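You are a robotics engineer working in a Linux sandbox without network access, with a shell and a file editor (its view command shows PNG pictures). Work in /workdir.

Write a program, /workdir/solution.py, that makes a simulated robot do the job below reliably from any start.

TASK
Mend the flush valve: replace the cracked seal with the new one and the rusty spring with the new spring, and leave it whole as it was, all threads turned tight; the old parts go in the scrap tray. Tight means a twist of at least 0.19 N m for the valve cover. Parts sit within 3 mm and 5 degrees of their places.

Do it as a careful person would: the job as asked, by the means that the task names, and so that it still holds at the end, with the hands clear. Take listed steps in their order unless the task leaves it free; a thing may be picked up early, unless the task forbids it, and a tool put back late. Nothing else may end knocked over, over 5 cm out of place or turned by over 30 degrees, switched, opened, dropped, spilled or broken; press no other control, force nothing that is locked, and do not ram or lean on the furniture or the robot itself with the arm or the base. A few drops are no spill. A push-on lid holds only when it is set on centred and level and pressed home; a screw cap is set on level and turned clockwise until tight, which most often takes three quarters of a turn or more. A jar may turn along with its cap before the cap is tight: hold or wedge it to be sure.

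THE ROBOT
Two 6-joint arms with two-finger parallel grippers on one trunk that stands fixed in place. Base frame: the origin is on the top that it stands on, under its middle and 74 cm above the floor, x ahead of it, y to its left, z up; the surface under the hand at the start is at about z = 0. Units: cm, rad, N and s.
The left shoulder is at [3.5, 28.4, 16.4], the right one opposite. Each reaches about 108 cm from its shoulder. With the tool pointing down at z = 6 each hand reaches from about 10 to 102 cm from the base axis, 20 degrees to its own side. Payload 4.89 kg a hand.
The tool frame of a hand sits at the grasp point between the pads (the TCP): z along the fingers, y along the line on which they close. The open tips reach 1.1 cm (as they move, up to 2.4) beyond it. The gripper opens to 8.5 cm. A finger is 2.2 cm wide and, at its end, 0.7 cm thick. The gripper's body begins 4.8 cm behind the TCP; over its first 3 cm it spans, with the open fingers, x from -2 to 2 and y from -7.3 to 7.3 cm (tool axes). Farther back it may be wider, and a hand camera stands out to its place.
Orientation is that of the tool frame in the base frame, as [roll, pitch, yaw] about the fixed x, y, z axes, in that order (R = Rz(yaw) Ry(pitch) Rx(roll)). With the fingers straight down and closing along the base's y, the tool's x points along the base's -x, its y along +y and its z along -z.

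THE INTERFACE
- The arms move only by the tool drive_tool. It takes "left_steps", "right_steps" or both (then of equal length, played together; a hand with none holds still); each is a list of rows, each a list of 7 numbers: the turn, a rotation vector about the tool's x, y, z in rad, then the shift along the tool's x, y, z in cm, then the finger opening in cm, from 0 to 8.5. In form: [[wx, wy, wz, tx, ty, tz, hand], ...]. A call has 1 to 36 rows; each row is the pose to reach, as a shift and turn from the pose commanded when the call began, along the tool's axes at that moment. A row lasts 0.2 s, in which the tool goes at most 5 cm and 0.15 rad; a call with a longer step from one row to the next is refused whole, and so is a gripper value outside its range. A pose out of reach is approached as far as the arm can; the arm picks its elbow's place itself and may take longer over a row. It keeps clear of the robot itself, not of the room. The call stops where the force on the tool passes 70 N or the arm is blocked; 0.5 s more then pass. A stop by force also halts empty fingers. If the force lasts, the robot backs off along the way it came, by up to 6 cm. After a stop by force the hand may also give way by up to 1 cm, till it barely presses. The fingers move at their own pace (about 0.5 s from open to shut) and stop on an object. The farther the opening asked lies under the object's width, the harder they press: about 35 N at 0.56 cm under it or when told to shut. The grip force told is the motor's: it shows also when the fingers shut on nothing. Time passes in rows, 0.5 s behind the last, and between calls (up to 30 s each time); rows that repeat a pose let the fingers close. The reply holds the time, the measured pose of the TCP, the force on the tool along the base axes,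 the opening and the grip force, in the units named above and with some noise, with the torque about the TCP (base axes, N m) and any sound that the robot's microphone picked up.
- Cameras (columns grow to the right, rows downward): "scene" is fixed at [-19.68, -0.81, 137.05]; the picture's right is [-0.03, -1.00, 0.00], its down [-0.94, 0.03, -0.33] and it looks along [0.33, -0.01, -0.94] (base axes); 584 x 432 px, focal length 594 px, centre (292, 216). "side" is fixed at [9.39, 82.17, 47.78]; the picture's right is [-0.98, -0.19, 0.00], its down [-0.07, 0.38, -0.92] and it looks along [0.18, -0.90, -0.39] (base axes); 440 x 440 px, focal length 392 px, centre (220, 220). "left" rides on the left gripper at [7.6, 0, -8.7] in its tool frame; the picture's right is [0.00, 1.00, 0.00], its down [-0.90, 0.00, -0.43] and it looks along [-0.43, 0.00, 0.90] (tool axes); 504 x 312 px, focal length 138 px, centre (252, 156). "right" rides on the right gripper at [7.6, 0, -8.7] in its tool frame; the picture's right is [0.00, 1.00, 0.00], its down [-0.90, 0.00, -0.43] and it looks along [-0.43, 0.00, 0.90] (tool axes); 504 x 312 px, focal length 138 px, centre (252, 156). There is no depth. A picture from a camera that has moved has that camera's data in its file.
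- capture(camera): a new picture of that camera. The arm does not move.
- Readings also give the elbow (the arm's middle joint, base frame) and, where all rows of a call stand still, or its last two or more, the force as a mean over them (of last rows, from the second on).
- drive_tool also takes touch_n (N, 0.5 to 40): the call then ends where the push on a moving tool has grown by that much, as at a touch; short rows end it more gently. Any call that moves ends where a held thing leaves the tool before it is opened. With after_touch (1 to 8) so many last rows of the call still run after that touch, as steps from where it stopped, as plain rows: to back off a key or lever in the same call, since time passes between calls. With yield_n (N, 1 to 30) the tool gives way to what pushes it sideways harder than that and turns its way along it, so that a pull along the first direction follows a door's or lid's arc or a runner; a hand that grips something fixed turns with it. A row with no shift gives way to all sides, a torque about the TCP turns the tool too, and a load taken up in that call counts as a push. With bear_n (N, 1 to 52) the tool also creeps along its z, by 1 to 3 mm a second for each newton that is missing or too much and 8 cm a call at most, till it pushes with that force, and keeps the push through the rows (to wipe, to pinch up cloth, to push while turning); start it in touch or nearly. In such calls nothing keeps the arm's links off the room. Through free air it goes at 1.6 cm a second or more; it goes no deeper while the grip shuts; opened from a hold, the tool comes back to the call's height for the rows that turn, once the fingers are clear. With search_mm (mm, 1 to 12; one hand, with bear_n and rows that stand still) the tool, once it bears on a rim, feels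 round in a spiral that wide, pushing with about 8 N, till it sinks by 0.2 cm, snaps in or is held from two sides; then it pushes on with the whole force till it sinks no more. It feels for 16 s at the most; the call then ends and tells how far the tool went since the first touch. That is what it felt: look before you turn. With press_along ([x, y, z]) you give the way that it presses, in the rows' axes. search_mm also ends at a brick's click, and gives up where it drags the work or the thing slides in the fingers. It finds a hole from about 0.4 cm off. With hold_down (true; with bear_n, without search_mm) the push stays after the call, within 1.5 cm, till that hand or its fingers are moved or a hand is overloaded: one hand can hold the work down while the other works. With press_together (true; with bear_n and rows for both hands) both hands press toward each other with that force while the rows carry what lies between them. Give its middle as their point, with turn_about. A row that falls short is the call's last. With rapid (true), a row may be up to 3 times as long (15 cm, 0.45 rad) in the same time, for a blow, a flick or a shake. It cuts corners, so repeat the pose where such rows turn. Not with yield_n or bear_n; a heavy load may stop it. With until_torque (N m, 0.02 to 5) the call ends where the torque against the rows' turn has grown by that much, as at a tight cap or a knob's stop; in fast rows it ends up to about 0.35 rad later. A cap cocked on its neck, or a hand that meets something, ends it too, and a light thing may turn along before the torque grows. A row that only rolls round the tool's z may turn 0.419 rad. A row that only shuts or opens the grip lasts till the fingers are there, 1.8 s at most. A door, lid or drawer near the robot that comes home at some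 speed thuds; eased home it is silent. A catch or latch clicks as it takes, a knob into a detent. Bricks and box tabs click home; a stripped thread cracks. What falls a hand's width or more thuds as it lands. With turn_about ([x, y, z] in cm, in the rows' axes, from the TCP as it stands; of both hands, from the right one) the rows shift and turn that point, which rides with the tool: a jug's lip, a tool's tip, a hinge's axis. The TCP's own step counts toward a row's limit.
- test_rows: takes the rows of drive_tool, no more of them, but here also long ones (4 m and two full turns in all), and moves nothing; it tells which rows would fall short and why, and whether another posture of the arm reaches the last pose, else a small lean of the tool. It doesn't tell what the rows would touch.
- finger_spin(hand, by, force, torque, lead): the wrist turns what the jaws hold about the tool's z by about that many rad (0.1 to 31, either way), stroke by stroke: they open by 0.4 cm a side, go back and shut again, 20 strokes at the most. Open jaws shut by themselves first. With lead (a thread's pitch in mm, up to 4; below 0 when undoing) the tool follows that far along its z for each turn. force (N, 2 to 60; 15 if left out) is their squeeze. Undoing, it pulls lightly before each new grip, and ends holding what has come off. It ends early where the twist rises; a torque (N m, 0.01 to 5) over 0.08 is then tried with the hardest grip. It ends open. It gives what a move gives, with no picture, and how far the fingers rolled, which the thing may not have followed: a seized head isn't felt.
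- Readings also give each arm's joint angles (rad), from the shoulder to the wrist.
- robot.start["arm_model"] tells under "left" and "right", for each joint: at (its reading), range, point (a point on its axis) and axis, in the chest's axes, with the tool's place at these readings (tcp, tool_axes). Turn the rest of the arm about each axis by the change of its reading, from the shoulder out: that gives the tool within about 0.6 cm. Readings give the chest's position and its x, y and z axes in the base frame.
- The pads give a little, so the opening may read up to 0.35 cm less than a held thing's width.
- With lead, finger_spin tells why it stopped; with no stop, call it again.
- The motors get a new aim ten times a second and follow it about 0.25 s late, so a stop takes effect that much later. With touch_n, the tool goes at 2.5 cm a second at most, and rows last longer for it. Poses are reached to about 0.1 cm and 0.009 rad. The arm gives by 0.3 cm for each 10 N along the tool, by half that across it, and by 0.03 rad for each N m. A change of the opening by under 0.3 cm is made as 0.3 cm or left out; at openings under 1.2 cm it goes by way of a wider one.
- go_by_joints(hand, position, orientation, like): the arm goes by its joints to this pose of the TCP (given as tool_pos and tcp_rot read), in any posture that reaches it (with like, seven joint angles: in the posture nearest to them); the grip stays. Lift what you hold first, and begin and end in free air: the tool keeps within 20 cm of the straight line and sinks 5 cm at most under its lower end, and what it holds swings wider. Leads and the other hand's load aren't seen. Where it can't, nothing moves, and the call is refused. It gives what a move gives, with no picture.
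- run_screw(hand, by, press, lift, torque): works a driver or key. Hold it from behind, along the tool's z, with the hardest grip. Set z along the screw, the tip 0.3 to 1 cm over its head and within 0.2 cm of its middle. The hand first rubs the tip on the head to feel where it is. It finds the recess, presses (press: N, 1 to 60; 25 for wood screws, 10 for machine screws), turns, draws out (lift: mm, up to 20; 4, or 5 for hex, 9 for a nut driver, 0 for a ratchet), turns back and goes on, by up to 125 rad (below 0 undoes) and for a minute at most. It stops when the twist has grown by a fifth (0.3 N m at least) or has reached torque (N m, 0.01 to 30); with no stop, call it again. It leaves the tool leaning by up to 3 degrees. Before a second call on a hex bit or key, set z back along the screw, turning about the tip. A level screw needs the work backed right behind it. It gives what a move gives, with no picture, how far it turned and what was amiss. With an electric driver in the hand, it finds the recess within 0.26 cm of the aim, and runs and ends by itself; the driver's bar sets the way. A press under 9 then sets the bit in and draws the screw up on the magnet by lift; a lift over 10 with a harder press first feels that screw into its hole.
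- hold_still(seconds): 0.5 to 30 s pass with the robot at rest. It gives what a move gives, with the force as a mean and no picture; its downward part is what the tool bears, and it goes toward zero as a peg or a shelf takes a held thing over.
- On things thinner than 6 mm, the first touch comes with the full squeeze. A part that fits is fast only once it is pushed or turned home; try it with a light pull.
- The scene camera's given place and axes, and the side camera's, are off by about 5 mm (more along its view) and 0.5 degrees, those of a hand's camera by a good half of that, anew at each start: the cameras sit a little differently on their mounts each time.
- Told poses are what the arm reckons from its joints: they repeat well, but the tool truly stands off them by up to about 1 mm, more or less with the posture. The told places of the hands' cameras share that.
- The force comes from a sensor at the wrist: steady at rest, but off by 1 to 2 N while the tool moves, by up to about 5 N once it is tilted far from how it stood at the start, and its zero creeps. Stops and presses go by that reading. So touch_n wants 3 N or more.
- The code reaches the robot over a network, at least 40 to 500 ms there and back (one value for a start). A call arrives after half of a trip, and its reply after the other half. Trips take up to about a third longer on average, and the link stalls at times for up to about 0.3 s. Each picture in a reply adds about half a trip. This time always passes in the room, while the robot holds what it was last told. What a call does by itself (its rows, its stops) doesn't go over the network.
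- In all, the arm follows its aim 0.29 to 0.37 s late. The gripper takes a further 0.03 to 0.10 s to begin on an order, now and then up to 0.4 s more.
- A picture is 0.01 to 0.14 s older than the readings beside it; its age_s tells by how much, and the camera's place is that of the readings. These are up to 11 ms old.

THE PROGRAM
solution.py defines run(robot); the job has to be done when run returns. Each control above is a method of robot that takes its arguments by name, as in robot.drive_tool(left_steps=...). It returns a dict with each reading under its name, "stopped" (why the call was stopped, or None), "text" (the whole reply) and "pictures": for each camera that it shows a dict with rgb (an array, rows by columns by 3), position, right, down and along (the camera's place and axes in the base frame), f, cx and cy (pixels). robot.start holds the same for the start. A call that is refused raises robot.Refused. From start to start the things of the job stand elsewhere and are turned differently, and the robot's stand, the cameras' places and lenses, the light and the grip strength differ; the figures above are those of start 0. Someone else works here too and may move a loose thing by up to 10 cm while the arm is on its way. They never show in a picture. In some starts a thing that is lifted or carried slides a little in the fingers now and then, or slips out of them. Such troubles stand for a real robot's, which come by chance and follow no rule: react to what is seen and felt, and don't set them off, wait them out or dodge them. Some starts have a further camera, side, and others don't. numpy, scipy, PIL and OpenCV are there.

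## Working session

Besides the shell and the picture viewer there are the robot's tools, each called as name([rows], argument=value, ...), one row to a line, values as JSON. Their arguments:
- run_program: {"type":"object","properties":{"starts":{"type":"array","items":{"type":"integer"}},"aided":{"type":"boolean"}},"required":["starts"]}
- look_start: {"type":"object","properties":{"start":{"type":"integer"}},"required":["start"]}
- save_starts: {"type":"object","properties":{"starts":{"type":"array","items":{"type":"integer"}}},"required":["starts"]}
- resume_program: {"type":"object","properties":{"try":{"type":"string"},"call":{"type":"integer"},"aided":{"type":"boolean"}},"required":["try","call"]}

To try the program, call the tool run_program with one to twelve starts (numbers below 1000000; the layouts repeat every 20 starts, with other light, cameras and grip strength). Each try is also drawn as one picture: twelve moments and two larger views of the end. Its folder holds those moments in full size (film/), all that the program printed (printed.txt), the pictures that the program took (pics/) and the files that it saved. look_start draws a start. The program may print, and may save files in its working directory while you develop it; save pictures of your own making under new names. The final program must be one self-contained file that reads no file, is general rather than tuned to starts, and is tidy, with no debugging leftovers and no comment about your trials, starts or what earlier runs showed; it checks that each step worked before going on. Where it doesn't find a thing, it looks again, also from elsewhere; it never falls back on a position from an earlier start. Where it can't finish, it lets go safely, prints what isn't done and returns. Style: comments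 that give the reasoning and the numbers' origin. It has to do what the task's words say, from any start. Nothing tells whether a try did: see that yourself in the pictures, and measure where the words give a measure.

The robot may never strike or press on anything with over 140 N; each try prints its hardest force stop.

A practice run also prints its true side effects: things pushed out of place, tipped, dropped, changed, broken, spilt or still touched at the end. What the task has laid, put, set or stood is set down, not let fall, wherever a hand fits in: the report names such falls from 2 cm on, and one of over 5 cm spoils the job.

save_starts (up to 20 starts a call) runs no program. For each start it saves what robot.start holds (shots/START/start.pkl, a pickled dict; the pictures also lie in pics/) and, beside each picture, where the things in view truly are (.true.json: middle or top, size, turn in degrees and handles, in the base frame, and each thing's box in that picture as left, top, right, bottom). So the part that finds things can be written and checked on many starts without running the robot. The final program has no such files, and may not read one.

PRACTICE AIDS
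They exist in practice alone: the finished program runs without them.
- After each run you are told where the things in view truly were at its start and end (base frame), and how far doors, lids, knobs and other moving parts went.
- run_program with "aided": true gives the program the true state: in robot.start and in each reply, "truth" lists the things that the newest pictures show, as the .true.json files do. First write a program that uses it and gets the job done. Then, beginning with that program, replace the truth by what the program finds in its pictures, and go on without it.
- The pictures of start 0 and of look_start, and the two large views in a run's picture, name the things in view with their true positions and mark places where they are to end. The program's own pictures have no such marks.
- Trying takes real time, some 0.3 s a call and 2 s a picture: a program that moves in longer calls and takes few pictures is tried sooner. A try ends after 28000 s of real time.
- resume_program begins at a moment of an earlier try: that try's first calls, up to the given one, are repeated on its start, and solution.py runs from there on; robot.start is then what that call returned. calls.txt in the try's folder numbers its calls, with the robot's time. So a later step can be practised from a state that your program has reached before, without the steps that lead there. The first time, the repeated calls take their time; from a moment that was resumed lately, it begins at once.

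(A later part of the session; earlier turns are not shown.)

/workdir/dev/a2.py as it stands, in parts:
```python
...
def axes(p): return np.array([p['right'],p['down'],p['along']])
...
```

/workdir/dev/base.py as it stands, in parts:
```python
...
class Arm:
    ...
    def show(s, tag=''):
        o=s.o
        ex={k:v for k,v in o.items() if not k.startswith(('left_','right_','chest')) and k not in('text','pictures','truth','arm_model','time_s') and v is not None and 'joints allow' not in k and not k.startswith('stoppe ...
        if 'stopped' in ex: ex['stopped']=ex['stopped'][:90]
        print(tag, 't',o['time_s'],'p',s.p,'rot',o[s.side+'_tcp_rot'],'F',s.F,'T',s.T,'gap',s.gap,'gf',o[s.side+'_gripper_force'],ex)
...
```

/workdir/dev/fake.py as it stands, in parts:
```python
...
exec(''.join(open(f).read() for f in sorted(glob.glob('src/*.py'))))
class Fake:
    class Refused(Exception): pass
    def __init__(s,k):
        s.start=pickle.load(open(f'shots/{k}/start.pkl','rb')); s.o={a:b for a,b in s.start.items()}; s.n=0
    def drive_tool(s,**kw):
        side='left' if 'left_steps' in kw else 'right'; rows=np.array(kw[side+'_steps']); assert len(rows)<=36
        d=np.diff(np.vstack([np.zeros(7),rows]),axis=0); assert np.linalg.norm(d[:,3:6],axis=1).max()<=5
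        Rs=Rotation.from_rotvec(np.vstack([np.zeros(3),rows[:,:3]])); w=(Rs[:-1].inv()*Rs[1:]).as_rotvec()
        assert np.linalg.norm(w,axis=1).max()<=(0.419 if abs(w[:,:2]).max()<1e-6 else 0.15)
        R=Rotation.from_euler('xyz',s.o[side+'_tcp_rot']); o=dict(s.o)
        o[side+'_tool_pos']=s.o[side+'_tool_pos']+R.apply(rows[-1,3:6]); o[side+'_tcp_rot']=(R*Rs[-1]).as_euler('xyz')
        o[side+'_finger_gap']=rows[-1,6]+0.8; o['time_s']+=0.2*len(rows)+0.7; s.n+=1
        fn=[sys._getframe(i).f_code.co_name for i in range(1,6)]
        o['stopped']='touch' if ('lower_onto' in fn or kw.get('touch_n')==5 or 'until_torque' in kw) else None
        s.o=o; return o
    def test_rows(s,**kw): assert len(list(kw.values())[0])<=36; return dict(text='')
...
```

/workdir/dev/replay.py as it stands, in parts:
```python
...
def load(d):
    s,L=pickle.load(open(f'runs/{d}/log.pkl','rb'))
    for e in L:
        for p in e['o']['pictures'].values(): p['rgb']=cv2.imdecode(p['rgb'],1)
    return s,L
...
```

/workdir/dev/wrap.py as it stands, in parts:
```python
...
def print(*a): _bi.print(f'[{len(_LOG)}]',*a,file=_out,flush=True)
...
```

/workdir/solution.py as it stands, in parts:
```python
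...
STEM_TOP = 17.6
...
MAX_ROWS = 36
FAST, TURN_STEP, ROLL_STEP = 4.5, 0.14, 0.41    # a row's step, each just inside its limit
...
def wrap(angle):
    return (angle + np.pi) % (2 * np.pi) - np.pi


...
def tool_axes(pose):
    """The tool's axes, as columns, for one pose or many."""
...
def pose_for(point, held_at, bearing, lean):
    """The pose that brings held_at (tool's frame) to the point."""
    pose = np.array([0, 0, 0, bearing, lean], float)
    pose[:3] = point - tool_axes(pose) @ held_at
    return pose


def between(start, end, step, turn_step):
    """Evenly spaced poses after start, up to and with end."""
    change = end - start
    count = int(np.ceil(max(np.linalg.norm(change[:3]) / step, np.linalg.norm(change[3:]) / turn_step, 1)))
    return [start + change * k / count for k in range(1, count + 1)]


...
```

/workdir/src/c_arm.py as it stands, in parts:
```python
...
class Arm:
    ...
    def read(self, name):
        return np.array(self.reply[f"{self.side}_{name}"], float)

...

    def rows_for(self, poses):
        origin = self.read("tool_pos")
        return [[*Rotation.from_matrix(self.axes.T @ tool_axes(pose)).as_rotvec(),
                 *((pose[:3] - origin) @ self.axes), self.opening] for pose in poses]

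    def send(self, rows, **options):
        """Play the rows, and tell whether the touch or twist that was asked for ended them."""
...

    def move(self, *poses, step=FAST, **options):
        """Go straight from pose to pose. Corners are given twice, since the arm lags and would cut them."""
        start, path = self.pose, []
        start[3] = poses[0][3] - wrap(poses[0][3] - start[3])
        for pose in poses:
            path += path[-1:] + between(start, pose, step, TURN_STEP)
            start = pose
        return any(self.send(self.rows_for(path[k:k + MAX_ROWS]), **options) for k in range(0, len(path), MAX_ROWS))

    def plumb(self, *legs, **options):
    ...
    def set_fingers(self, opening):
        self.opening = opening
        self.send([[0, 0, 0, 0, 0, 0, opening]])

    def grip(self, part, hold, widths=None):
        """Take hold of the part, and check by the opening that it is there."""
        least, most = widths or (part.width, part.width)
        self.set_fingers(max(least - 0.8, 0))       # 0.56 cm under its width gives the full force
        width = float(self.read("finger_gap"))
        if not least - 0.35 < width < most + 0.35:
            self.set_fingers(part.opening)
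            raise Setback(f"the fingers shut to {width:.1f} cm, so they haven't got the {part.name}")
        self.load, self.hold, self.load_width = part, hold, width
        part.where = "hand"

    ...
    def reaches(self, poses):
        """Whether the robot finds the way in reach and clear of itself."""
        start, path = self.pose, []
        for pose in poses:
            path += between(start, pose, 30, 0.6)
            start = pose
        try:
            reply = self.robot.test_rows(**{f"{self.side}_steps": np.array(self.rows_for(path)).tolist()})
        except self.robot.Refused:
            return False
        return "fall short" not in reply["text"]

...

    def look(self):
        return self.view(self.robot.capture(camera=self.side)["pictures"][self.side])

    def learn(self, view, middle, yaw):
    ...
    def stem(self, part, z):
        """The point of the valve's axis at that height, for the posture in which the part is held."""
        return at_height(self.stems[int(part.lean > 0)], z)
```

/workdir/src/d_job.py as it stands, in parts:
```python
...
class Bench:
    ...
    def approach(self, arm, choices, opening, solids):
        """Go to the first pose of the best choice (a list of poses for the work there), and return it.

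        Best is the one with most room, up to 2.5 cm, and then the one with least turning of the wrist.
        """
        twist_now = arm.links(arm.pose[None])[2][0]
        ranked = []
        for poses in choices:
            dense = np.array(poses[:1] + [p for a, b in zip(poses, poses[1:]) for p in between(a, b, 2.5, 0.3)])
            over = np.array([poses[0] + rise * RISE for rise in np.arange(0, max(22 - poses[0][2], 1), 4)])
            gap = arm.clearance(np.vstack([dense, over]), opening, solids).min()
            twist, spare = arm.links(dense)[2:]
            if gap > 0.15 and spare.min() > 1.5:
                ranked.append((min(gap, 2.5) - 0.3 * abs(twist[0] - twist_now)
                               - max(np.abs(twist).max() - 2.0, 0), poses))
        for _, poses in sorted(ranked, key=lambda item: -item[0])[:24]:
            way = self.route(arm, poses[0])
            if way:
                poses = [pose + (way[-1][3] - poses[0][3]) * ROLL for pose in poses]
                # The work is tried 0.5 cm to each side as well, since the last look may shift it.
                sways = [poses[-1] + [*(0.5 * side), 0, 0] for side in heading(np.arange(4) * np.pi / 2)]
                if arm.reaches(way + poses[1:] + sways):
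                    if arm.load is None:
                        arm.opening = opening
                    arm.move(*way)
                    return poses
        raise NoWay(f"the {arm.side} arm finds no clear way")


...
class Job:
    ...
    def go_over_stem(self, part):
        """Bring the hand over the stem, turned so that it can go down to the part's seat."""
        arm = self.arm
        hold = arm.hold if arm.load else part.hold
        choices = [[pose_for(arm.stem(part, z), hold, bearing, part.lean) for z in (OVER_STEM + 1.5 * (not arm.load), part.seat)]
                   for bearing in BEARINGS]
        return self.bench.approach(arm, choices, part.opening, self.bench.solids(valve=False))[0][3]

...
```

```bash
cd /workdir; cat > dev/show.py <<'E'
# show.py RUN from to thing : one line per call of a try's log
import pickle,sys,numpy as np
np.set_printoptions(precision=2,suppress=True,linewidth=250)
s,L=pickle.load(open(f'runs/{sys.argv[1]}/log.pkl','rb'))
a,b=int(sys.argv[2]),int(sys.argv[3]); names=sys.argv[4:]
f=lambda v,n=2:'('+' '.join(f'{x:.{n}f}' for x in v)+')'
for k,e in list(enumerate(L,1))[a-1:b]:
    o=e['o']
    if e['n']=='test_rows': continue
    T=' '.join(f"{t['name'][:9]}{f(t.get('centre',t.get('top')),1)}{t.get('yaw',0):.0f}" for t in o.get('truth',[]) if any(n in t['name'] for n in names))
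    if e['n']=='capture': print(k,'capture',e['kw']['camera'],'/'.join(e['st'][1:]),T); continue
    sd='left' if 'left_steps' in e['kw'] or e['kw'].get('hand')=='left' else 'right'
    kw={x:y for x,y in e['kw'].items() if 'steps' not in x}
    extra={x:y for x,y in o.items() if not x.startswith(('left_','right_','chest')) and x not in('stopped','time_s','truth','pictures') and 'allow' not in x}
    print(k,f"{o['time_s']:.0f}s",'/'.join(e['st'][-2:]),' '.join(f'{x}={y}' for x,y in kw.items()),f(o[sd+'_tool_pos']),f"y{o[sd+'_tcp_rot'][2]:.2f}",'F'+f(o[sd+'_wrist_force'],1),'T'+f(o[sd+'_torque']),'g',o[sd+'_finger_gap'],o[sd+'_gripper_force'],(o['stopped'] or '')[:25],str(extra)[:150] if extra else '',T)
E
cat runs/012_start1/log.txt; python3 dev/show.py 012_start1 15 66 cover button
```

```text
[23]   rests at 0.09
[24] 32 s: the push button is on the bench.
[57]   rests at 0.03
[58] 98 s: the valve cover is on the bench.
[62] Setback: the hand met something on its way down to the spring retainer.
[67] Setback: the hand met something on its way down to the spring retainer.
[72] Setback: the hand met something on its way down to the spring retainer.
[77] Setback: the hand met something on its way down to the spring retainer.
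[78] Giving up: the spring retainer can't be brought to the bench.
16 19s approach/move  (24.15 -5.00 22.49) y2.09 F(0.0 0.3 0.7) T(-0.04 0.01 -0.02) g 4.81 0.0   valve cov(24.3 -5.0 11.5)-90 push butt(24.3 -5.0 17.6)-90
17 21s take_off/move touch_n=6 (24.21 -5.03 19.21) y2.09 F(0.3 0.1 0.8) T(-0.02 0.07 0.01) g 4.81 0.1   valve cov(24.3 -5.0 11.5)-90 push butt(24.3 -5.0 17.6)-90
18 22s grip/set_fingers  (24.26 -5.01 19.24) y2.09 F(1.6 2.8 3.2) T(-0.03 0.06 0.01) g 3.36 16.5   valve cov(24.3 -5.0 11.5)-90 push butt(24.3 -5.0 17.6)-90
19 23s take_off/plumb  (24.25 -5.03 20.33) y2.09 F(0.1 0.9 -0.6) T(-0.13 0.03 -0.02) g 3.36 17.8  {'heard': 'pop'} valve cov(24.3 -5.0 11.5)-90 push butt(24.3 -5.0 18.7)-90
20 24s take_off/plumb touch_n=15 (24.23 -5.04 21.12) y2.09 F(-0.1 0.4 -0.2) T(-0.05 -0.02 -0.02) g 3.36 17.2   valve cov(24.3 -5.0 11.5)-90 push butt(24.3 -5.0 19.5)-90
22 28s approach/move  (16.96 8.05 5.75) y2.35 F(0.3 0.2 0.4) T(-0.04 0.08 -0.01) g 3.36 17.4   valve cov(24.3 -5.0 11.5)-90 push butt(17.0 8.0 4.1)-75
23 31s lower_onto/plumb touch_n=3.5 (16.97 8.02 2.80) y2.35 F(0.0 0.9 0.9) T(-0.08 0.01 -0.01) g 3.36 17.1 stopped in row 12 (right  {'stopped in row 12 (right hand)': "the force on the tool changed by as much as was asked; the commanded pose now lies on the row's line, as far along valve cov(24.3 -5.0 11.5)-90 push butt(17.0 8.0 1.2)-75
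24 32s release/set_fingers  (16.97 8.02 2.80) y2.35 F(0.1 0.7 0.8) T(-0.09 0.03 -0.01) g 4.83 0.0   valve cov(24.3 -5.0 11.5)-90 push butt(17.0 8.0 1.2)-75
26 36s approach/move  (24.16 -5.02 26.46) y2.10 F(-0.1 0.7 0.5) T(-0.11 0.03 0.00) g 6.95 0.1   valve cov(24.3 -5.0 11.5)-90 push butt(17.0 8.0 1.2)-75
27 42s take_off/move touch_n=6 (24.26 -5.05 13.84) y2.10 F(0.4 0.5 0.0) T(-0.07 0.07 0.00) g 6.95 0.1   valve cov(24.3 -5.0 11.5)-90 push butt(17.0 8.0 1.2)-75
34 44s unscrew/roll  (24.26 -5.06 13.85) y0.99 F(0.3 0.0 0.9) T(-0.01 0.06 -0.01) g 6.95 0.1   valve cov(24.3 -5.0 11.5)-90 push butt(17.0 8.0 1.2)-75
35 45s grip/set_fingers  (24.25 -5.04 13.85) y0.99 F(-0.2 0.0 1.1) T(0.08 -0.03 0.01) g 5.56 21.5   valve cov(24.3 -5.0 11.5)-90 push butt(17.0 8.0 1.2)-75
36 48s unscrew/roll  (24.26 -4.97 13.97) y-1.08 F(-0.7 5.3 -0.6) T(0.11 -0.06 -0.03) g 5.44 19.3   valve cov(24.3 -5.0 11.6)143 push butt(17.0 8.0 1.2)-75
37 49s release/set_fingers  (24.26 -4.97 13.97) y-1.08 F(0.2 0.2 -0.1) T(-0.03 0.04 0.01) g 6.93 0.1   valve cov(24.3 -5.0 11.6)144 push butt(17.0 8.0 1.2)-75
38 52s unscrew/roll  (24.27 -5.07 13.93) y1.00 F(0.4 0.5 0.4) T(-0.06 0.06 -0.01) g 6.93 0.0   valve cov(24.3 -5.0 11.6)144 push butt(17.0 8.0 1.2)-75
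39 53s grip/set_fingers  (24.25 -5.04 13.96) y1.00 F(-0.5 1.9 0.8) T(-0.11 -0.05 0.01) g 5.61 17.7   valve cov(24.3 -5.0 11.6)143 push butt(17.0 8.0 1.2)-75
40 56s unscrew/roll  (24.25 -4.94 14.09) y-1.08 F(-1.1 3.9 -0.5) T(0.28 -0.06 -0.04) g 5.61 17.6   valve cov(24.3 -5.0 11.7)24 push butt(17.0 8.0 1.2)-75
41 58s release/set_fingers  (24.24 -4.94 14.09) y-1.08 F(0.0 -0.5 -0.6) T(0.08 0.01 -0.01) g 6.95 0.0   valve cov(24.3 -5.0 11.7)24 push butt(17.0 8.0 1.2)-75
42 61s unscrew/roll  (24.29 -5.11 14.15) y0.99 F(-0.2 0.1 -0.3) T(-0.02 -0.01 0.01) g 6.95 0.1   valve cov(24.3 -5.0 11.7)24 push butt(17.0 8.0 1.2)-75
43 62s grip/set_fingers  (24.28 -5.02 14.16) y1.00 F(-0.3 0.3 -0.4) T(0.01 -0.03 0.03) g 5.56 21.8   valve cov(24.3 -5.0 11.7)24 push butt(17.0 8.0 1.2)-75
44 65s unscrew/roll  (24.27 -4.96 14.27) y-1.08 F(-0.4 5.2 -0.5) T(-0.01 0.10 -0.05) g 5.56 22.0   valve cov(24.3 -5.0 11.9)-95 push butt(17.0 8.0 1.2)-75
45 67s release/set_fingers  (24.27 -4.95 14.27) y-1.08 F(0.2 -0.2 -0.2) T(0.03 0.04 0.01) g 6.93 0.0   valve cov(24.3 -5.0 11.9)-95 push butt(17.0 8.0 1.2)-75
46 70s unscrew/roll  (24.29 -5.09 14.21) y0.99 F(-0.2 0.5 0.1) T(-0.08 0.00 0.01) g 6.93 0.0   valve cov(24.3 -5.0 11.9)-95 push butt(17.0 8.0 1.2)-75
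47 72s grip/set_fingers  (24.25 -5.06 14.23) y1.00 F(-0.1 1.1 0.4) T(-0.10 -0.08 0.03) g 5.48 21.5   valve cov(24.3 -5.0 11.9)-95 push butt(17.0 8.0 1.2)-75
48 75s unscrew/roll  (24.28 -4.94 14.37) y-1.08 F(-0.3 5.7 -0.2) T(-0.04 -0.01 -0.03) g 5.48 21.1   valve cov(24.3 -5.0 12.0)144 push butt(17.0 8.0 1.2)-75
49 76s release/set_fingers  (24.28 -4.94 14.36) y-1.08 F(-0.4 0.1 0.0) T(-0.02 -0.05 0.00) g 6.93 0.0   valve cov(24.3 -5.0 12.0)144 push butt(17.0 8.0 1.2)-75
50 79s unscrew/roll  (24.26 -5.07 14.33) y0.99 F(-0.1 0.3 0.0) T(-0.06 0.00 -0.01) g 6.93 0.0   valve cov(24.3 -5.0 12.0)144 push butt(17.0 8.0 1.2)-75
51 80s grip/set_fingers  (24.26 -5.05 14.38) y1.00 F(-0.6 0.2 0.4) T(-0.05 -0.03 -0.06) g 5.61 17.6   valve cov(24.3 -5.0 12.0)144 push butt(17.0 8.0 1.2)-75
52 83s unscrew/roll  (24.30 -5.03 14.47) y-1.09 F(-0.1 2.4 0.7) T(0.00 0.07 -0.02) g 5.61 17.9   valve cov(24.3 -5.1 12.1)25 push butt(17.0 8.0 1.2)-75
53 85s unscrew/plumb touch_n=10 (24.29 -4.99 15.15) y-1.09 F(0.0 0.2 -2.4) T(-0.04 0.02 -0.01) g 5.61 18.6   valve cov(24.3 -5.1 12.7)25 push butt(17.0 8.0 1.2)-75
54 90s take_off/plumb touch_n=15 (24.26 -5.06 25.03) y-1.09 F(0.0 0.0 -1.4) T(0.00 -0.01 -0.01) g 5.61 17.6   valve cov(24.3 -5.1 22.6)25 push butt(17.0 8.0 1.2)-75
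56 94s approach/move  (32.97 -27.00 9.65) y-1.83 F(-0.7 -0.2 -1.6) T(0.05 -0.08 0.00) g 5.61 18.2   valve cov(33.0 -27.1 7.3)-18 push butt(17.0 8.0 1.2)-75
57 97s lower_onto/plumb touch_n=3.5 (33.07 -27.04 6.59) y-1.83 F(0.0 0.2 -1.7) T(-0.03 0.02 0.01) g 5.61 18.2 stopped in row 13 (right  {'stopped in row 13 (right hand)': "the force on the tool changed by as much as was asked; the commanded pose now lies on the row's line, as far along valve cov(33.1 -27.1 4.2)-18 push butt(17.0 8.0 1.2)-75
58 98s release/set_fingers  (33.08 -27.04 6.59) y-1.83 F(-0.1 0.2 0.1) T(-0.02 0.00 0.01) g 6.95 0.1   valve cov(33.1 -27.1 4.2)-18 push butt(17.0 8.0 1.2)-75
60 102s approach/move  (23.64 -4.50 22.60) y-0.78 F(-0.4 -1.5 0.1) T(-0.10 -0.08 -0.04) g 5.61 21.3   valve cov(25.0 -5.8 20.5)43 push butt(17.0 8.0 1.2)-75
61 capture right take_off/look valve cov(25.0 -5.8 20.5)43 push butt(17.0 8.0 1.2)-75
62 103s take_off/move touch_n=6 (23.61 -4.52 22.24) y-0.78 F(-1.3 0.5 -2.0) T(-0.03 -0.12 -0.01) g 5.56 21.9 stopped in row 3 (right h {'stopped in row 3 (right hand)': "the force on the tool changed by as much as was asked; the commanded pose now lies on the row's line, as far along  valve cov(25.1 -6.0 20.3)42 push butt(17.0 8.0 1.2)-75
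63 104s recover/plumb touch_n=20 (23.62 -4.52 22.41) y-0.78 F(-0.8 0.8 -2.4) T(-0.08 -0.07 -0.06) g 5.56 21.8   valve cov(25.1 -6.0 20.5)42 push butt(17.0 8.0 1.2)-75
65 106s approach/move  (23.66 -4.53 22.57) y-0.78 F(-0.5 1.1 -2.5) T(-0.13 -0.06 -0.11) g 5.56 21.8   valve cov(25.1 -6.0 20.7)42 push butt(17.0 8.0 1.2)-75
66 capture right take_off/look valve cov(25.1 -6.0 20.7)42 push butt(17.0 8.0 1.2)-75
```

```bash
cd /workdir; python3 - <<'E'
import pickle
s,L=pickle.load(open('runs/012_start1/log.pkl','rb'))
print(L[22]['o']['stopped'])
p='src/c_arm.py'; s=open(p).read()
s=s.replace('''    def move(self, *poses, step=FAST, **options):
        """Go straight from pose to pose. Corners are given twice, since the arm lags and would cut them."""
        start, path = self.pose, []
        start[3] = poses[0][3] - wrap(poses[0][3] - start[3])
        for pose in poses:
            path += path[-1:] + between(start, pose, step, TURN_STEP)
            start = pose
        return any(self.send(self.rows_for(path[k:k + MAX_ROWS]), **options) for k in range(0, len(path), MAX_ROWS))
''','''    def move(self, *poses, step=FAST, opening=None, **options):
        """Go straight from pose to pose. Corners are given twice, since the arm lags and would cut them.

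        A new opening is taken after the first pose, where the fingers are clear of what they let go.
        """
        start, path, openings = self.pose, [], []
        start[3] = poses[0][3] - wrap(poses[0][3] - start[3])
        for pose in poses:
            path += path[-1:] + between(start, pose, step, TURN_STEP)
            openings += [self.opening] * (len(path) - len(openings))
            start, self.opening = pose, opening or self.opening
        return any(self.send(self.rows_for(path[k:k + MAX_ROWS], openings[k:k + MAX_ROWS]), **options)
                   for k in range(0, len(path), MAX_ROWS))
''')
s=s.replace('''    def rows_for(self, poses):
        origin = self.read("tool_pos")
        return [[*Rotation.from_matrix(self.axes.T @ tool_axes(pose)).as_rotvec(),
                 *((pose[:3] - origin) @ self.axes), self.opening] for pose in poses]
''','''    def rows_for(self, poses, openings=None):
        poses = np.array(poses)
        return np.c_[Rotation.from_matrix(self.axes.T @ tool_axes(poses)).as_rotvec(),
                     (poses[:, :3] - self.read("tool_pos")) @ self.axes, openings or [self.opening] * len(poses)]
''')
s=s.replace("np.array(self.rows_for(path)).tolist()","self.rows_for(path).tolist()")
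s=s.replace('''        self.set_fingers(max(least - 0.8, 0))       # 0.56 cm under its width gives the full force
''','''        self.set_fingers(0.0)
''')
s=s.replace('''    def grip(self''','''    def settle(self):
        """Wait a row, since the arm is still up to 0.1 cm short of its pose when a long move ends."""
        self.set_fingers(self.opening)

    def grip(self''')
s=s.replace('''    def look(self):
''','''    def look(self):
        self.settle()
''')
open(p,'w').write(s)
p='src/d_job.py'; s=open(p).read()
s=s.replace('''                    if arm.load is None:
                        arm.opening = opening
                    arm.move(*way)
''','''                    arm.move(*way, opening=None if arm.load else opening)
''')
s=s.replace('''        arm = self.arm
        arm.move(pose_for(arm.stem(part, STEM_TOP + 0.5)''','''        arm = self.arm
        arm.settle()
        arm.move(pose_for(arm.stem(part, STEM_TOP + 0.5)''')
open(p,'w').write(s)
E
sed -i "s/if not x.startswith(('left_','right_','chest'))/if not x.startswith(('left_','right_','chest','stopped'))/; s/(o\['stopped'\] or '')\[:25\]/(o['stopped'] or '').replace('stopped in ','STOP ').replace(' (right hand)','').replace('the force on the tool changed by as much as was asked','touch').split('; the commanded')[0][:170]/" dev/show.py
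sed -i "s/o\[side+'_finger_gap'\]=rows\[-1,6\]+0.8/o[side+'_finger_gap']=rows[-1,6] or CUR().width/; s/^class Fake:/CUR=lambda:j.steps[min(j.done,13)][0]\nclass Fake:/" dev/fake.py
python3 dev/fake.py 0 1 && cat src/*.py dev/wrap.py > solution.py
```

```text
stopped in row 12 (right hand): the force on the tool changed by as much as was asked; the commanded pose now lies on the row's line, as far along as the tool got
0 14 t 359 calls 147 cpu 2 [[19, -14], [40, 22], [15, 13], [29, 12], [26, -12]] []
1 14 t 361 calls 147 cpu 2 [[22, -19], [33, -27], [20, 8], [34, 7], [13, -13]] []
```

run_program(starts=[0,1,3,16,2,7], aided=true)

```text
start 0: the program ran to its end; ended at 312 s after 241 calls; force stops 0; side effects: none; picture: runs/013_start0/film.png
truly, at the start (base frame, cm): new seal middle [9.9, -20.9, 0.5], turned 164.0 degrees; new spring middle [16.2, -30.9, 1.0], turned -36.0 degrees; valve cover middle [19.3, 0.0, 11.5], turned -90.0 degrees; push button middle [19.3, 0.0, 17.6], turned -90.0 degrees; scrap top [22.8, 27.0, 0.4], turned -90.0 degrees; leaflet middle [44.5, -13.8, 13.3], turned -108.0 degrees
truly, at the end (base frame, cm): new seal middle [9.9, -20.9, 0.5], turned 164.0 degrees; piston middle [10.0, -12.1, 0.7], turned -150.0 degrees; strainer middle [15.0, 13.1, 0.6], turned -93.0 degrees; new spring middle [16.2, -30.9, 1.0], turned -36.0 degrees; spring retainer middle [28.0, 12.0, 0.5], turned -120.0 degrees; valve cover middle [41.0, 20.8, 4.2], turned 27.0 degrees; push button middle [19.0, -14.1, 1.2], turned -90.0 degrees; cracked seal middle [26.1, -12.0, 0.5], turned -30.0 degrees; rusty spring middle [22.8, 25.3, 1.4], turned -105.0 degrees; scrap top [22.8, 27.0, 0.4], turned -90.0 degrees; leaflet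 middle [44.5, -13.8, 13.3], turned -108.0 degrees; scrap tray middle [22.8, 27.0, 1.5], turned -90.0 degrees
real 469 cpu 8 ["[241] Giving up: the cracked seal can't be brought to the tray."]

start 1: the program ran to its end; ended at 314 s after 189 calls; force stops 0; side effects: none; picture: runs/013_start1/film.png
truly, at the start (base frame, cm): new seal middle [10.0, -22.8, 0.5], turned 114.0 degrees; new spring middle [29.9, -14.7, 1.0], turned 59.0 degrees; valve cover middle [24.3, -5.0, 11.5], turned -90.0 degrees; push button middle [24.3, -5.0, 17.6], turned -90.0 degrees; scrap top [27.8, 22.0, 0.4], turned -90.0 degrees; leaflet middle [58.8, -12.0, 13.3], turned -91.0 degrees
truly, at the end (base frame, cm): new seal middle [10.0, -22.8, 0.5], turned 114.0 degrees; piston middle [13.1, -13.0, 0.7], turned 165.0 degrees; strainer middle [33.1, 7.1, 0.6], turned -90.0 degrees; new spring middle [29.9, -14.7, 1.0], turned 59.0 degrees; spring retainer middle [21.1, -18.0, 0.5], turned -87.0 degrees; valve cover middle [33.1, -27.0, 4.2], turned -17.0 degrees; push button middle [17.0, 8.0, 1.2], turned -75.0 degrees; cracked seal middle [38.0, -14.0, 0.5], turned -130.0 degrees; scrap top [27.8, 22.1, 0.4], turned -90.0 degrees; leaflet middle [58.8, -12.0, 13.3], turned -91.0 degrees; scrap tray middle [27.8, 22.1, 1.5], turned -90.0 degrees
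real 437 cpu 7 ["[189] Giving up: the cracked seal can't be brought to the tray."]

start 3: the program ran to its end; ended at 396 s after 192 calls; force stops 0; side effects: none; picture: runs/013_start3/film.png
truly, at the start (base frame, cm): new seal middle [22.9, -21.9, 0.5], turned -173.0 degrees; new spring middle [28.3, -28.7, 1.0], turned 45.0 degrees; valve cover middle [19.3, -10.0, 11.5], turned -90.0 degrees; push button middle [19.3, -10.0, 17.6], turned -90.0 degrees; scrap top [22.8, 17.0, 0.4], turned -90.0 degrees; leaflet middle [48.9, -9.9, 13.3], turned -84.0 degrees
truly, at the end (base frame, cm): new seal middle [22.9, -21.9, 0.5], turned -173.0 degrees; piston middle [6.1, -13.9, 0.7], turned 15.0 degrees; strainer middle [31.0, -21.0, 0.6], turned 120.0 degrees; new spring middle [28.3, -28.7, 1.0], turned 45.0 degrees; spring retainer middle [15.1, 3.0, 0.5], turned -134.0 degrees; valve cover middle [34.1, -42.9, 4.2], turned -48.0 degrees; push button middle [24.0, 3.0, 1.2], turned -90.0 degrees; cracked seal middle [14.0, -24.0, 0.5], turned -129.0 degrees; rusty spring middle [22.7, 18.8, 1.4], turned -84.0 degrees; scrap top [22.8, 17.0, 0.4], turned -90.0 degrees; leaflet middle [48.9, -9.9, 13.3], turned -84.0 degrees; scrap tray middle [22.8, 17.0, 1.5], turned -90.0 degrees
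real 515 cpu 7 ["[192] Giving up: the cracked seal can't be brought to the tray."]

start 16: the program ran to its end; ended at 370 s after 191 calls; force stops 0; side effects: none; picture: runs/013_start16/film.png
truly, at the start (base frame, cm): new seal middle [25.6, 21.9, 0.5], turned -78.0 degrees; new spring middle [10.5, 8.3, 1.0], turned 60.0 degrees; valve cover middle [25.7, 5.0, 11.5], turned 90.0 degrees; push button middle [25.7, 5.0, 17.6], turned 90.0 degrees; scrap top [22.2, -22.0, 0.4], turned 90.0 degrees
truly, at the end (base frame, cm): new seal middle [25.6, 21.9, 0.5], turned -78.0 degrees; piston middle [16.1, 16.9, 0.7], turned 165.0 degrees; strainer middle [35.0, 17.0, 0.6], turned 105.0 degrees; new spring middle [10.5, 8.3, 1.0], turned 60.0 degrees; spring retainer middle [17.0, -7.0, 0.5], turned 45.0 degrees; valve cover middle [41.2, -6.1, 4.2], turned 104.0 degrees; push button middle [39.1, 7.9, 1.2], turned 105.0 degrees; cracked seal middle [45.0, 16.0, 0.5], turned 121.0 degrees; rusty spring middle [22.1, -20.0, 1.4], turned -16.0 degrees; scrap top [22.2, -22.0, 0.4], turned 90.0 degrees; scrap tray middle [22.2, -22.0, 1.5], turned 90.0 degrees
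real 486 cpu 7 ["[191] Giving up: the cracked seal can't be brought to the tray."]

start 2: the program ran to its end; ended at 357 s after 221 calls; force stops 0; side effects: none; picture: runs/013_start2/film.png
truly, at the start (base frame, cm): new seal middle [34.9, -26.9, 0.5], turned 67.0 degrees; new spring middle [22.5, -40.6, 1.0], turned 78.0 degrees; valve cover middle [24.3, -15.0, 11.5], turned -90.0 degrees; push button middle [24.3, -15.0, 17.6], turned -90.0 degrees; scrap top [27.8, 12.0, 0.4], turned -90.0 degrees; leaflet middle [58.0, -16.8, 13.3], turned -82.0 degrees
truly, at the end (base frame, cm): new seal middle [24.3, -15.0, 9.0], turned 128.0 degrees; piston middle [24.3, -15.0, 10.2], turned -85.0 degrees; strainer middle [24.3, -14.9, 11.5], turned -120.0 degrees; new spring middle [22.5, -40.6, 1.0], turned 78.0 degrees; spring retainer middle [33.0, -2.9, 0.5], turned -106.0 degrees; valve cover middle [34.1, -40.9, 4.2], turned -139.0 degrees; push button middle [18.0, -2.0, 1.2], turned -60.0 degrees; cracked seal middle [27.7, 14.7, 0.9], turned -46.0 degrees; rusty spring middle [28.1, 8.3, 1.4], turned -106.0 degrees; scrap top [27.8, 12.0, 0.4], turned -90.0 degrees; scrap tray middle [27.8, 12.0, 1.5], turned -90.0 degrees; leaflet middle [58.0, -16.8, 13.3], turned -82.0 degrees
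real 473 cpu 6 ['[221] Giving up: the left arm finds no clear way.']

start 7: the program ran to its end; ended at 407 s after 272 calls; force stops 0; side effects: none; picture: runs/013_start7/film.png
truly, at the start (base frame, cm): new seal middle [21.2, -20.4, 0.5], turned 22.0 degrees; new spring middle [28.8, -28.7, 1.0], turned -166.0 degrees; valve cover middle [24.3, -10.0, 11.5], turned -90.0 degrees; push button middle [24.3, -10.0, 17.6], turned -90.0 degrees; scrap top [27.8, 17.0, 0.4], turned -90.0 degrees; leaflet middle [60.0, -6.4, 13.3], turned -105.0 degrees; scrap tray middle [27.8, 17.0, 1.5], turned -90.0 degrees
truly, at the end (base frame, cm): new seal middle [24.2, -10.0, 9.0], turned 69.0 degrees; piston middle [17.2, -23.1, 0.7], turned -45.0 degrees; strainer middle [12.0, -15.0, 0.6], turned 0.0 degrees; new spring middle [28.8, -28.7, 1.0], turned -166.0 degrees; spring retainer middle [22.0, 2.9, 0.5], turned -119.0 degrees; valve cover middle [39.1, 1.0, 4.2], turned 27.0 degrees; push button middle [34.0, -22.0, 1.2], turned -105.0 degrees; cracked seal middle [27.6, 18.9, 0.9], turned -30.0 degrees; rusty spring middle [27.8, 13.5, 1.4], turned -90.0 degrees; scrap top [27.8, 17.0, 0.4], turned -90.0 degrees; scrap tray middle [27.8, 17.0, 1.5], turned -90.0 degrees
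real 556 cpu 7 ["[272] Giving up: the piston can't be brought to the stem."]
```

```bash
cd /workdir; for s in 1 2 7; do echo == $s; grep -v "rests at" runs/013_start$s/log.txt; done; grep -h Setback runs/013_start{0,3,16}/log.txt
```

```text
== 1
[28] 37 s: the push button is on the bench.
[62] 104 s: the valve cover is on the bench.
[73] 124 s: the spring retainer is on the bench.
[91] 152 s: the rusty spring is in the tray.
[102] 176 s: the strainer is on the bench.
[113] 201 s: the piston is on the bench.
[127] Setback: something is in the way under the cracked seal.
[136]   sees the cracked seal at [ 37.99 -14.02], doubt 0.20 clear 0.57
[146] Setback: something is in the way under the cracked seal.
[155]   sees the cracked seal at [ 38.04 -14.04], doubt 0.21 clear 0.57
[165] Setback: something is in the way under the cracked seal.
[174]   sees the cracked seal at [ 38.01 -13.97], doubt 0.25 clear 0.56
[184] Setback: something is in the way under the cracked seal.
[189] Giving up: the cracked seal can't be brought to the tray.
== 2
[29] 38 s: the push button is on the bench.
[64] 104 s: the valve cover is on the bench.
[75] 125 s: the spring retainer is on the bench.
[92] 151 s: the rusty spring is in the tray.
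[103] 174 s: the strainer is on the bench.
[114] 197 s: the piston is on the bench.
[130] 227 s: the cracked seal is in the tray.
[134]   sees the new seal at [ 34.96 -26.89], doubt 0.31 clear 0.84
[141]   in the hand [0.05 0.14] clear 0.58
[144] Setback: the new seal doesn't go on the stem.
[153]   sees the new seal at [ 39.94 -22.  ], doubt 0.26 clear 0.85
[160]   in the hand [0.07 0.11] clear 0.59
[164]   seated at 0.03 True
[166] 281 s: the new seal is on the stem.
[170]   sees the piston at [ 25.09 -29.05], doubt 0.23 clear 0.81
[177]   in the hand [0.03 0.11] clear 0.57
[181]   seated at 0.00 True
[183] 308 s: the piston is on the stem.
[187]   sees the strainer at [ 11.13 -13.  ], doubt 0.45 clear 0.75
[194]   in the hand [0.06 0.06] clear 0.49
[198]   seated at -0.02 True
[200] 334 s: the strainer is on the stem.
[200] Setback: the right arm finds no clear way.
[219] Setback: the left arm finds no clear way.
[221] Giving up: the left arm finds no clear way.
== 7
[28] 38 s: the push button is on the bench.
[62] 104 s: the valve cover is on the bench.
[73] 124 s: the spring retainer is on the bench.
[88] 150 s: the rusty spring is in the tray.
[99] 175 s: the strainer is on the bench.
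[115] 201 s: the piston is on the bench.
[130] 231 s: the cracked seal is in the tray.
[134]   sees the new seal at [ 21.21 -20.45], doubt 0.24 clear 0.85
[141]   in the hand [0.02 0.09] clear 0.55
[144] Setback: the new seal doesn't go on the stem.
[153]   sees the new seal at [ 34.99 -31.97], doubt 0.24 clear 0.85
[160]   in the hand [0.07 0.06] clear 0.55
[163] Setback: the new seal doesn't go on the stem.
[172]   sees the new seal at [ 21.   -23.98], doubt 0.28 clear 0.85
[179]   in the hand [0.   0.04] clear 0.54
[183]   seated at 0.04 True
[185] 315 s: the new seal is on the stem.
[189]   sees the piston at [14.09 10.99], doubt 0.29 clear 0.79
[194] Setback: the piston has slipped out of the fingers.
[211] Setback: the right arm finds no clear way.
[234]   sees the piston at [ 9.91 22.71], doubt 0.29 clear 0.82
[242] Setback: the piston has slipped out of the fingers.
[252]   sees the piston at [12.41 16.72], doubt 0.29 clear 0.86
[262]   in the hand [ 0.05 -0.03] clear 0.61
[265] Setback: the piston doesn't go on the stem.
[272] Giving up: the piston can't be brought to the stem.
[153] Setback: something is in the way under the cracked seal.
[180] Setback: something is in the way under the cracked seal.
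[201] Setback: something is in the way under the cracked seal.
[228] Setback: something is in the way under the cracked seal.
[130] Setback: something is in the way under the cracked seal.
[149] Setback: something is in the way under the cracked seal.
[168] Setback: something is in the way under the cracked seal.
[187] Setback: something is in the way under the cracked seal.
[129] Setback: something is in the way under the cracked seal.
[148] Setback: something is in the way under the cracked seal.
[167] Setback: something is in the way under the cracked seal.
[186] Setback: something is in the way under the cracked seal.
```

```bash
cd /workdir; python3 dev/show.py 013_start1 86 91 rusty "scrap tray"; python3 dev/show.py 013_start1 122 128 cracked "scrap tray"; echo; python3 dev/show.py 013_start2 134 166 "new seal" | grep -v approach; echo; python3 dev/show.py 013_start7 189 200 piston;  python3 dev/show.py 013_start7 234 266 piston
```

```text
86 144s settle/set_fingers  (38.31 24.18 14.55) y-2.87 F(-0.4 0.7 -2.1) T(-0.12 0.09 0.09) g 1.89 22.3   rusty spr(37.5 24.0 12.8)155 scrap tra(27.8 22.0 1.5)-90
87 capture right scrap/find_tray/look rusty spr(37.5 24.0 12.8)155 scrap tra(27.8 22.0 1.5)-90
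89 148s approach/move  (27.47 24.81 6.64) y-1.57 F(-1.2 1.6 -1.1) T(-0.26 -0.15 0.07) g 1.89 21.8   rusty spr(27.5 24.0 4.9)-130 scrap tra(27.8 22.0 1.5)-90
90 151s lower_onto/plumb touch_n=3.5 (27.55 24.84 3.13) y-1.57 F(-0.7 1.3 -0.7) T(-0.27 -0.10 0.02) g 1.89 21.6 STOP row 15: touch  rusty spr(27.6 24.1 1.4)-130 scrap tra(27.8 22.0 1.5)-90
91 152s release/set_fingers  (27.55 24.84 3.12) y-1.57 F(-0.5 1.3 -1.3) T(-0.26 -0.08 0.01) g 2.88 0.0   rusty spr(27.6 24.1 1.4)-130 scrap tra(27.8 22.0 1.5)-90
122 221s approach/move  (37.70 19.33 14.51) y2.88 F(-0.2 -0.8 -1.3) T(0.09 0.08 -0.02) g 3.84 21.9   cracked s(37.0 19.5 12.4)-75 scrap tra(27.8 22.0 1.5)-90
123 222s settle/set_fingers  (37.69 19.33 14.53) y2.88 F(-0.1 -0.6 -1.3) T(0.07 0.09 0.00) g 3.84 21.5   cracked s(37.0 19.5 12.4)-75 scrap tra(27.8 22.0 1.5)-90
124 capture right scrap/find_tray/look cracked s(37.0 19.5 12.4)-75 scrap tra(27.8 22.0 1.5)-90
126 225s approach/move  (28.09 23.63 6.59) y2.62 F(-0.2 -0.6 -1.2) T(0.10 0.04 -0.01) g 3.84 21.9   cracked s(27.5 24.0 4.5)-90 scrap tra(27.8 22.0 1.5)-90
127 227s lower_onto/plumb touch_n=3.5 (28.11 23.65 5.05) y2.62 F(0.1 -0.7 0.4) T(0.10 0.03 -0.01) g 3.84 21.7 STOP row 5: touch  cracked s(27.5 24.0 2.9)-90 scrap tra(27.8 22.0 1.5)-90
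128 228s recover/plumb  (28.05 23.63 8.01) y2.62 F(-0.6 -0.8 -1.1) T(0.11 0.01 -0.04) g 3.84 22.1   cracked s(27.5 24.0 5.9)-90 scrap tra(27.8 22.0 1.5)-90

134 capture right pick_up/locate/hover/look new seal(34.9 -26.9 0.5)67
135 234s pick_up/move  (35.47 -26.49 4.38) y-2.36 F(-0.4 0.3 1.8) T(0.01 -0.19 0.13) g 5.15 0.2   new seal(34.9 -26.9 0.5)67
136 236s pick_up/move touch_n=4 (35.47 -26.40 2.70) y-2.36 F(0.0 -0.1 0.7) T(-0.01 -0.07 0.08) g 5.15 0.1   new seal(34.9 -26.9 0.5)67
137 238s grip/set_fingers  (35.48 -26.40 2.71) y-2.36 F(-0.3 -0.5 1.2) T(0.06 -0.13 0.07) g 3.83 31.6   new seal(34.9 -27.0 0.5)67
140 242s settle/set_fingers  (24.41 -14.26 21.08) y-1.83 F(0.2 1.2 0.2) T(-0.16 -0.02 0.08) g 3.83 31.5   new seal(24.2 -15.1 18.9)97
141 capture right fit_ring/look new seal(24.2 -15.1 18.9)97
142 243s settle/set_fingers  (24.41 -14.26 21.08) y-1.83 F(-0.2 0.8 -0.1) T(-0.15 -0.07 0.11) g 3.83 32.2   new seal(24.2 -15.1 18.9)97
143 244s over_tip/move  (24.38 -14.26 20.77) y-1.83 F(0.1 0.4 0.5) T(-0.06 -0.03 0.09) g 3.83 31.6   new seal(24.2 -15.1 18.6)97
144 246s fit_ring/plumb touch_n=4 (24.43 -14.26 20.00) y-1.83 F(-0.4 0.0 -0.5) T(-0.07 -0.11 0.12) g 3.83 32.1 STOP row 8: touch  new seal(24.2 -15.0 17.8)97
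145 248s recover/plumb touch_n=20 (24.42 -14.26 21.18) y-1.83 F(-0.2 0.9 0.0) T(-0.16 -0.07 0.12) g 3.83 32.1   new seal(24.2 -15.0 18.9)97
148 255s lower_onto/plumb touch_n=3.5 (40.07 -21.26 2.75) y-1.83 F(0.7 0.7 1.1) T(-0.09 -0.01 0.08) g 3.83 31.6 STOP row 12: touch  new seal(39.9 -22.0 0.5)97
149 256s release/set_fingers  (40.07 -21.26 2.74) y-1.83 F(0.5 0.5 1.0) T(-0.05 0.00 0.05) g 5.21 0.1   new seal(39.9 -22.0 0.5)97
152 259s settle/set_fingers  (40.13 -21.36 5.50) y-1.83 F(0.0 0.8 -0.2) T(-0.18 -0.04 0.09) g 5.21 0.2   new seal(39.9 -22.0 0.5)97
153 capture right pick_up/locate/hover/look new seal(39.9 -22.0 0.5)97
154 260s pick_up/move  (40.16 -21.37 4.43) y-1.83 F(0.2 0.9 0.4) T(-0.14 -0.03 0.10) g 5.21 0.1   new seal(39.9 -22.0 0.5)97
155 262s pick_up/move touch_n=4 (40.18 -21.38 2.58) y-1.83 F(-0.6 0.3 0.1) T(-0.10 -0.11 0.14) g 5.21 0.1   new seal(39.9 -22.0 0.5)97
156 264s grip/set_fingers  (40.19 -21.37 2.60) y-1.83 F(-0.2 0.3 0.5) T(-0.09 -0.09 0.12) g 3.83 31.5   new seal(40.0 -22.1 0.5)98
159 269s settle/set_fingers  (24.09 -14.35 21.02) y-1.31 F(0.1 -0.1 -0.4) T(-0.07 -0.05 0.04) g 3.83 32.2   new seal(24.3 -15.1 18.9)128
160 capture right fit_ring/look new seal(24.3 -15.1 18.9)128
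161 270s settle/set_fingers  (24.09 -14.35 21.02) y-1.31 F(-0.6 0.0 -0.1) T(-0.05 -0.10 0.09) g 3.83 32.1   new seal(24.3 -15.1 18.9)128
162 271s over_tip/move  (24.09 -14.35 20.71) y-1.31 F(0.3 0.7 0.2) T(-0.13 -0.01 0.01) g 3.83 31.3   new seal(24.3 -15.1 18.6)128
163 273s fit_ring/plumb touch_n=4 (24.10 -14.33 19.53) y-1.31 F(0.9 0.3 0.4) T(-0.02 0.05 -0.02) g 3.83 31.4   new seal(24.3 -15.0 17.4)128
164 278s fit_ring/plumb touch_n=5 (24.11 -14.33 11.11) y-1.31 F(0.5 0.1 0.7) T(-0.12 -0.05 0.02) g 3.83 31.7 STOP row 24: touch  new seal(24.3 -15.0 9.0)128
165 280s release/set_fingers  (24.07 -14.44 11.12) y-1.31 F(0.6 0.5 -0.3) T(-0.15 0.02 -0.01) g 5.21 0.0   new seal(24.3 -15.0 9.0)128
166 281s transfer/plumb  (24.04 -14.43 22.61) y-1.31 F(0.4 0.8 -0.3) T(-0.19 0.00 -0.04) g 5.21 0.0   new seal(24.3 -15.0 9.0)128

189 capture right pick_up/locate/hover/look piston(14.1 11.0 0.7)180
190 321s pick_up/move  (14.78 11.19 4.84) y-2.88 F(0.3 0.2 0.8) T(0.02 -0.03 0.01) g 4.88 0.1   piston(14.1 11.0 0.7)180
191 323s pick_up/move touch_n=4 (14.73 11.15 2.66) y-2.88 F(0.2 0.0 0.5) T(0.03 -0.01 0.00) g 4.88 0.1   piston(14.1 11.0 0.7)180
192 325s grip/set_fingers  (14.75 11.15 2.66) y-2.88 F(0.1 0.3 0.7) T(0.01 -0.02 0.00) g 3.69 30.5   piston(14.1 11.0 0.7)180
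194 327s approach/move  (14.74 11.17 23.25) y-2.88 F(-0.1 0.2 0.4) T(0.05 -0.01 -0.02) g 0.0 22.3 STOP row 5: the held thing left the tool  piston(9.7 22.6 0.7)162
195 328s release/set_fingers  (14.77 11.16 23.24) y-2.88 F(0.2 0.4 0.3) T(0.00 0.03 -0.01) g 4.96 0.0   piston(9.7 22.6 0.7)162
196 329s recover/plumb  (14.76 11.15 26.20) y-2.88 F(0.5 0.1 0.6) T(0.04 0.08 -0.05) g 4.96 0.0   piston(9.7 22.6 0.7)162
198 332s approach/move  (20.61 14.83 25.38) y-2.62 F(0.1 0.5 0.2) T(-0.05 0.00 0.01) g 8.53 0.1   piston(9.7 22.6 0.7)162
199 333s settle/set_fingers  (20.61 14.83 25.38) y-2.62 F(0.1 0.3 0.0) T(-0.01 0.01 0.02) g 8.53 0.0   piston(9.7 22.6 0.7)162
200 capture right pick_up/locate/leads/look_down/look piston(9.7 22.6 0.7)162
234 capture left pick_up/locate/hover/look piston(9.7 22.6 0.7)162
235 363s pick_up/move  (9.30 22.34 4.91) y0.52 F(-1.0 0.2 -1.8) T(0.08 -0.25 -0.07) g 4.92 0.1   piston(9.7 22.6 0.7)162
236 365s pick_up/move touch_n=4 (9.33 22.29 2.68) y0.52 F(-0.9 0.0 -2.2) T(0.11 -0.25 -0.03) g 4.92 0.0   piston(9.7 22.6 0.7)162
237 367s grip/set_fingers  (9.32 22.29 2.69) y0.52 F(-0.8 1.1 1.7) T(0.13 -0.29 -0.02) g 3.69 30.5   piston(9.7 22.6 0.7)162
242 370s approach/move  (14.59 10.70 29.02) y0.81 F(-1.3 0.2 -2.6) T(0.12 -0.28 -0.13) g 0.0 23.7 STOP row 11 (left hand): the held thing left the tool {'heard': 'thud'} piston(12.2 16.6 0.7)-165
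243 371s release/set_fingers  (14.59 10.69 29.00) y0.81 F(-1.2 0.7 -2.3) T(0.06 -0.26 -0.14) g 4.96 0.0   piston(12.2 16.6 0.7)-165
244 372s recover/plumb  (14.58 10.70 32.00) y0.81 F(-1.1 -0.2 -2.2) T(0.17 -0.25 -0.08) g 4.96 0.1   piston(12.2 16.6 0.7)-165
246 376s approach/move  (11.26 4.66 25.36) y1.05 F(0.0 -0.5 -0.3) T(0.07 0.00 0.02) g 8.53 0.1   piston(12.2 16.6 0.7)-165
247 377s settle/set_fingers  (11.27 4.63 25.35) y1.05 F(0.0 -0.6 0.0) T(0.09 0.00 0.02) g 8.53 0.0   piston(12.2 16.6 0.7)-165
248 capture left pick_up/locate/leads/look_down/look piston(12.2 16.6 0.7)-165
250 381s approach/move  (11.63 16.50 5.85) y0.26 F(-0.3 0.3 -1.4) T(0.02 -0.15 -0.03) g 4.92 0.1   piston(12.2 16.6 0.7)-165
251 382s settle/set_fingers  (11.63 16.50 5.82) y0.26 F(-0.4 0.4 -1.3) T(0.00 -0.15 -0.02) g 4.92 0.1   piston(12.2 16.6 0.7)-165
252 capture left pick_up/locate/hover/look piston(12.2 16.6 0.7)-165
253 384s pick_up/move  (11.75 16.51 4.88) y0.26 F(-0.3 0.3 -1.8) T(-0.01 -0.17 -0.02) g 4.92 0.1   piston(12.2 16.6 0.7)-165
254 386s pick_up/move touch_n=4 (11.74 16.51 2.65) y0.26 F(-0.4 -0.1 -1.8) T(0.05 -0.19 0.02) g 4.92 0.1   piston(12.2 16.6 0.7)-165
255 387s grip/set_fingers  (11.76 16.52 2.66) y0.26 F(-0.9 0.1 -1.6) T(0.02 -0.23 -0.03) g 3.52 31.0   piston(12.3 16.7 0.7)-165
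260 392s approach/move  (24.17 -10.66 21.05) y1.31 F(-2.7 0.9 -3.4) T(0.10 -0.34 -0.26) g 3.52 30.4   piston(24.3 -10.2 19.1)-105
261 393s settle/set_fingers  (24.17 -10.64 21.05) y1.31 F(-2.8 1.0 -3.4) T(0.09 -0.35 -0.28) g 3.52 30.1   piston(24.3 -10.1 19.1)-105
262 capture left fit_ring/look piston(24.3 -10.1 19.1)-105
263 394s settle/set_fingers  (24.17 -10.64 21.05) y1.31 F(-2.7 1.0 -3.5) T(0.09 -0.33 -0.26) g 3.52 30.8   piston(24.3 -10.1 19.1)-105
264 395s over_tip/move  (24.05 -10.66 20.70) y1.31 F(-2.1 0.9 -3.1) T(0.08 -0.29 -0.21) g 3.52 30.9   piston(24.2 -10.2 18.8)-105
265 397s fit_ring/plumb touch_n=4 (23.97 -10.64 20.14) y1.31 F(-1.8 0.7 -1.3) T(0.07 -0.26 -0.19) g 3.52 30.5 STOP row 7 (left hand): touch  piston(24.1 -10.2 18.2)-105
266 398s recover/plumb touch_n=20 (24.00 -10.69 21.03) y1.31 F(-2.3 0.8 -3.0) T(0.07 -0.30 -0.26) g 3.52 30.5   piston(24.1 -10.2 19.1)-105
```

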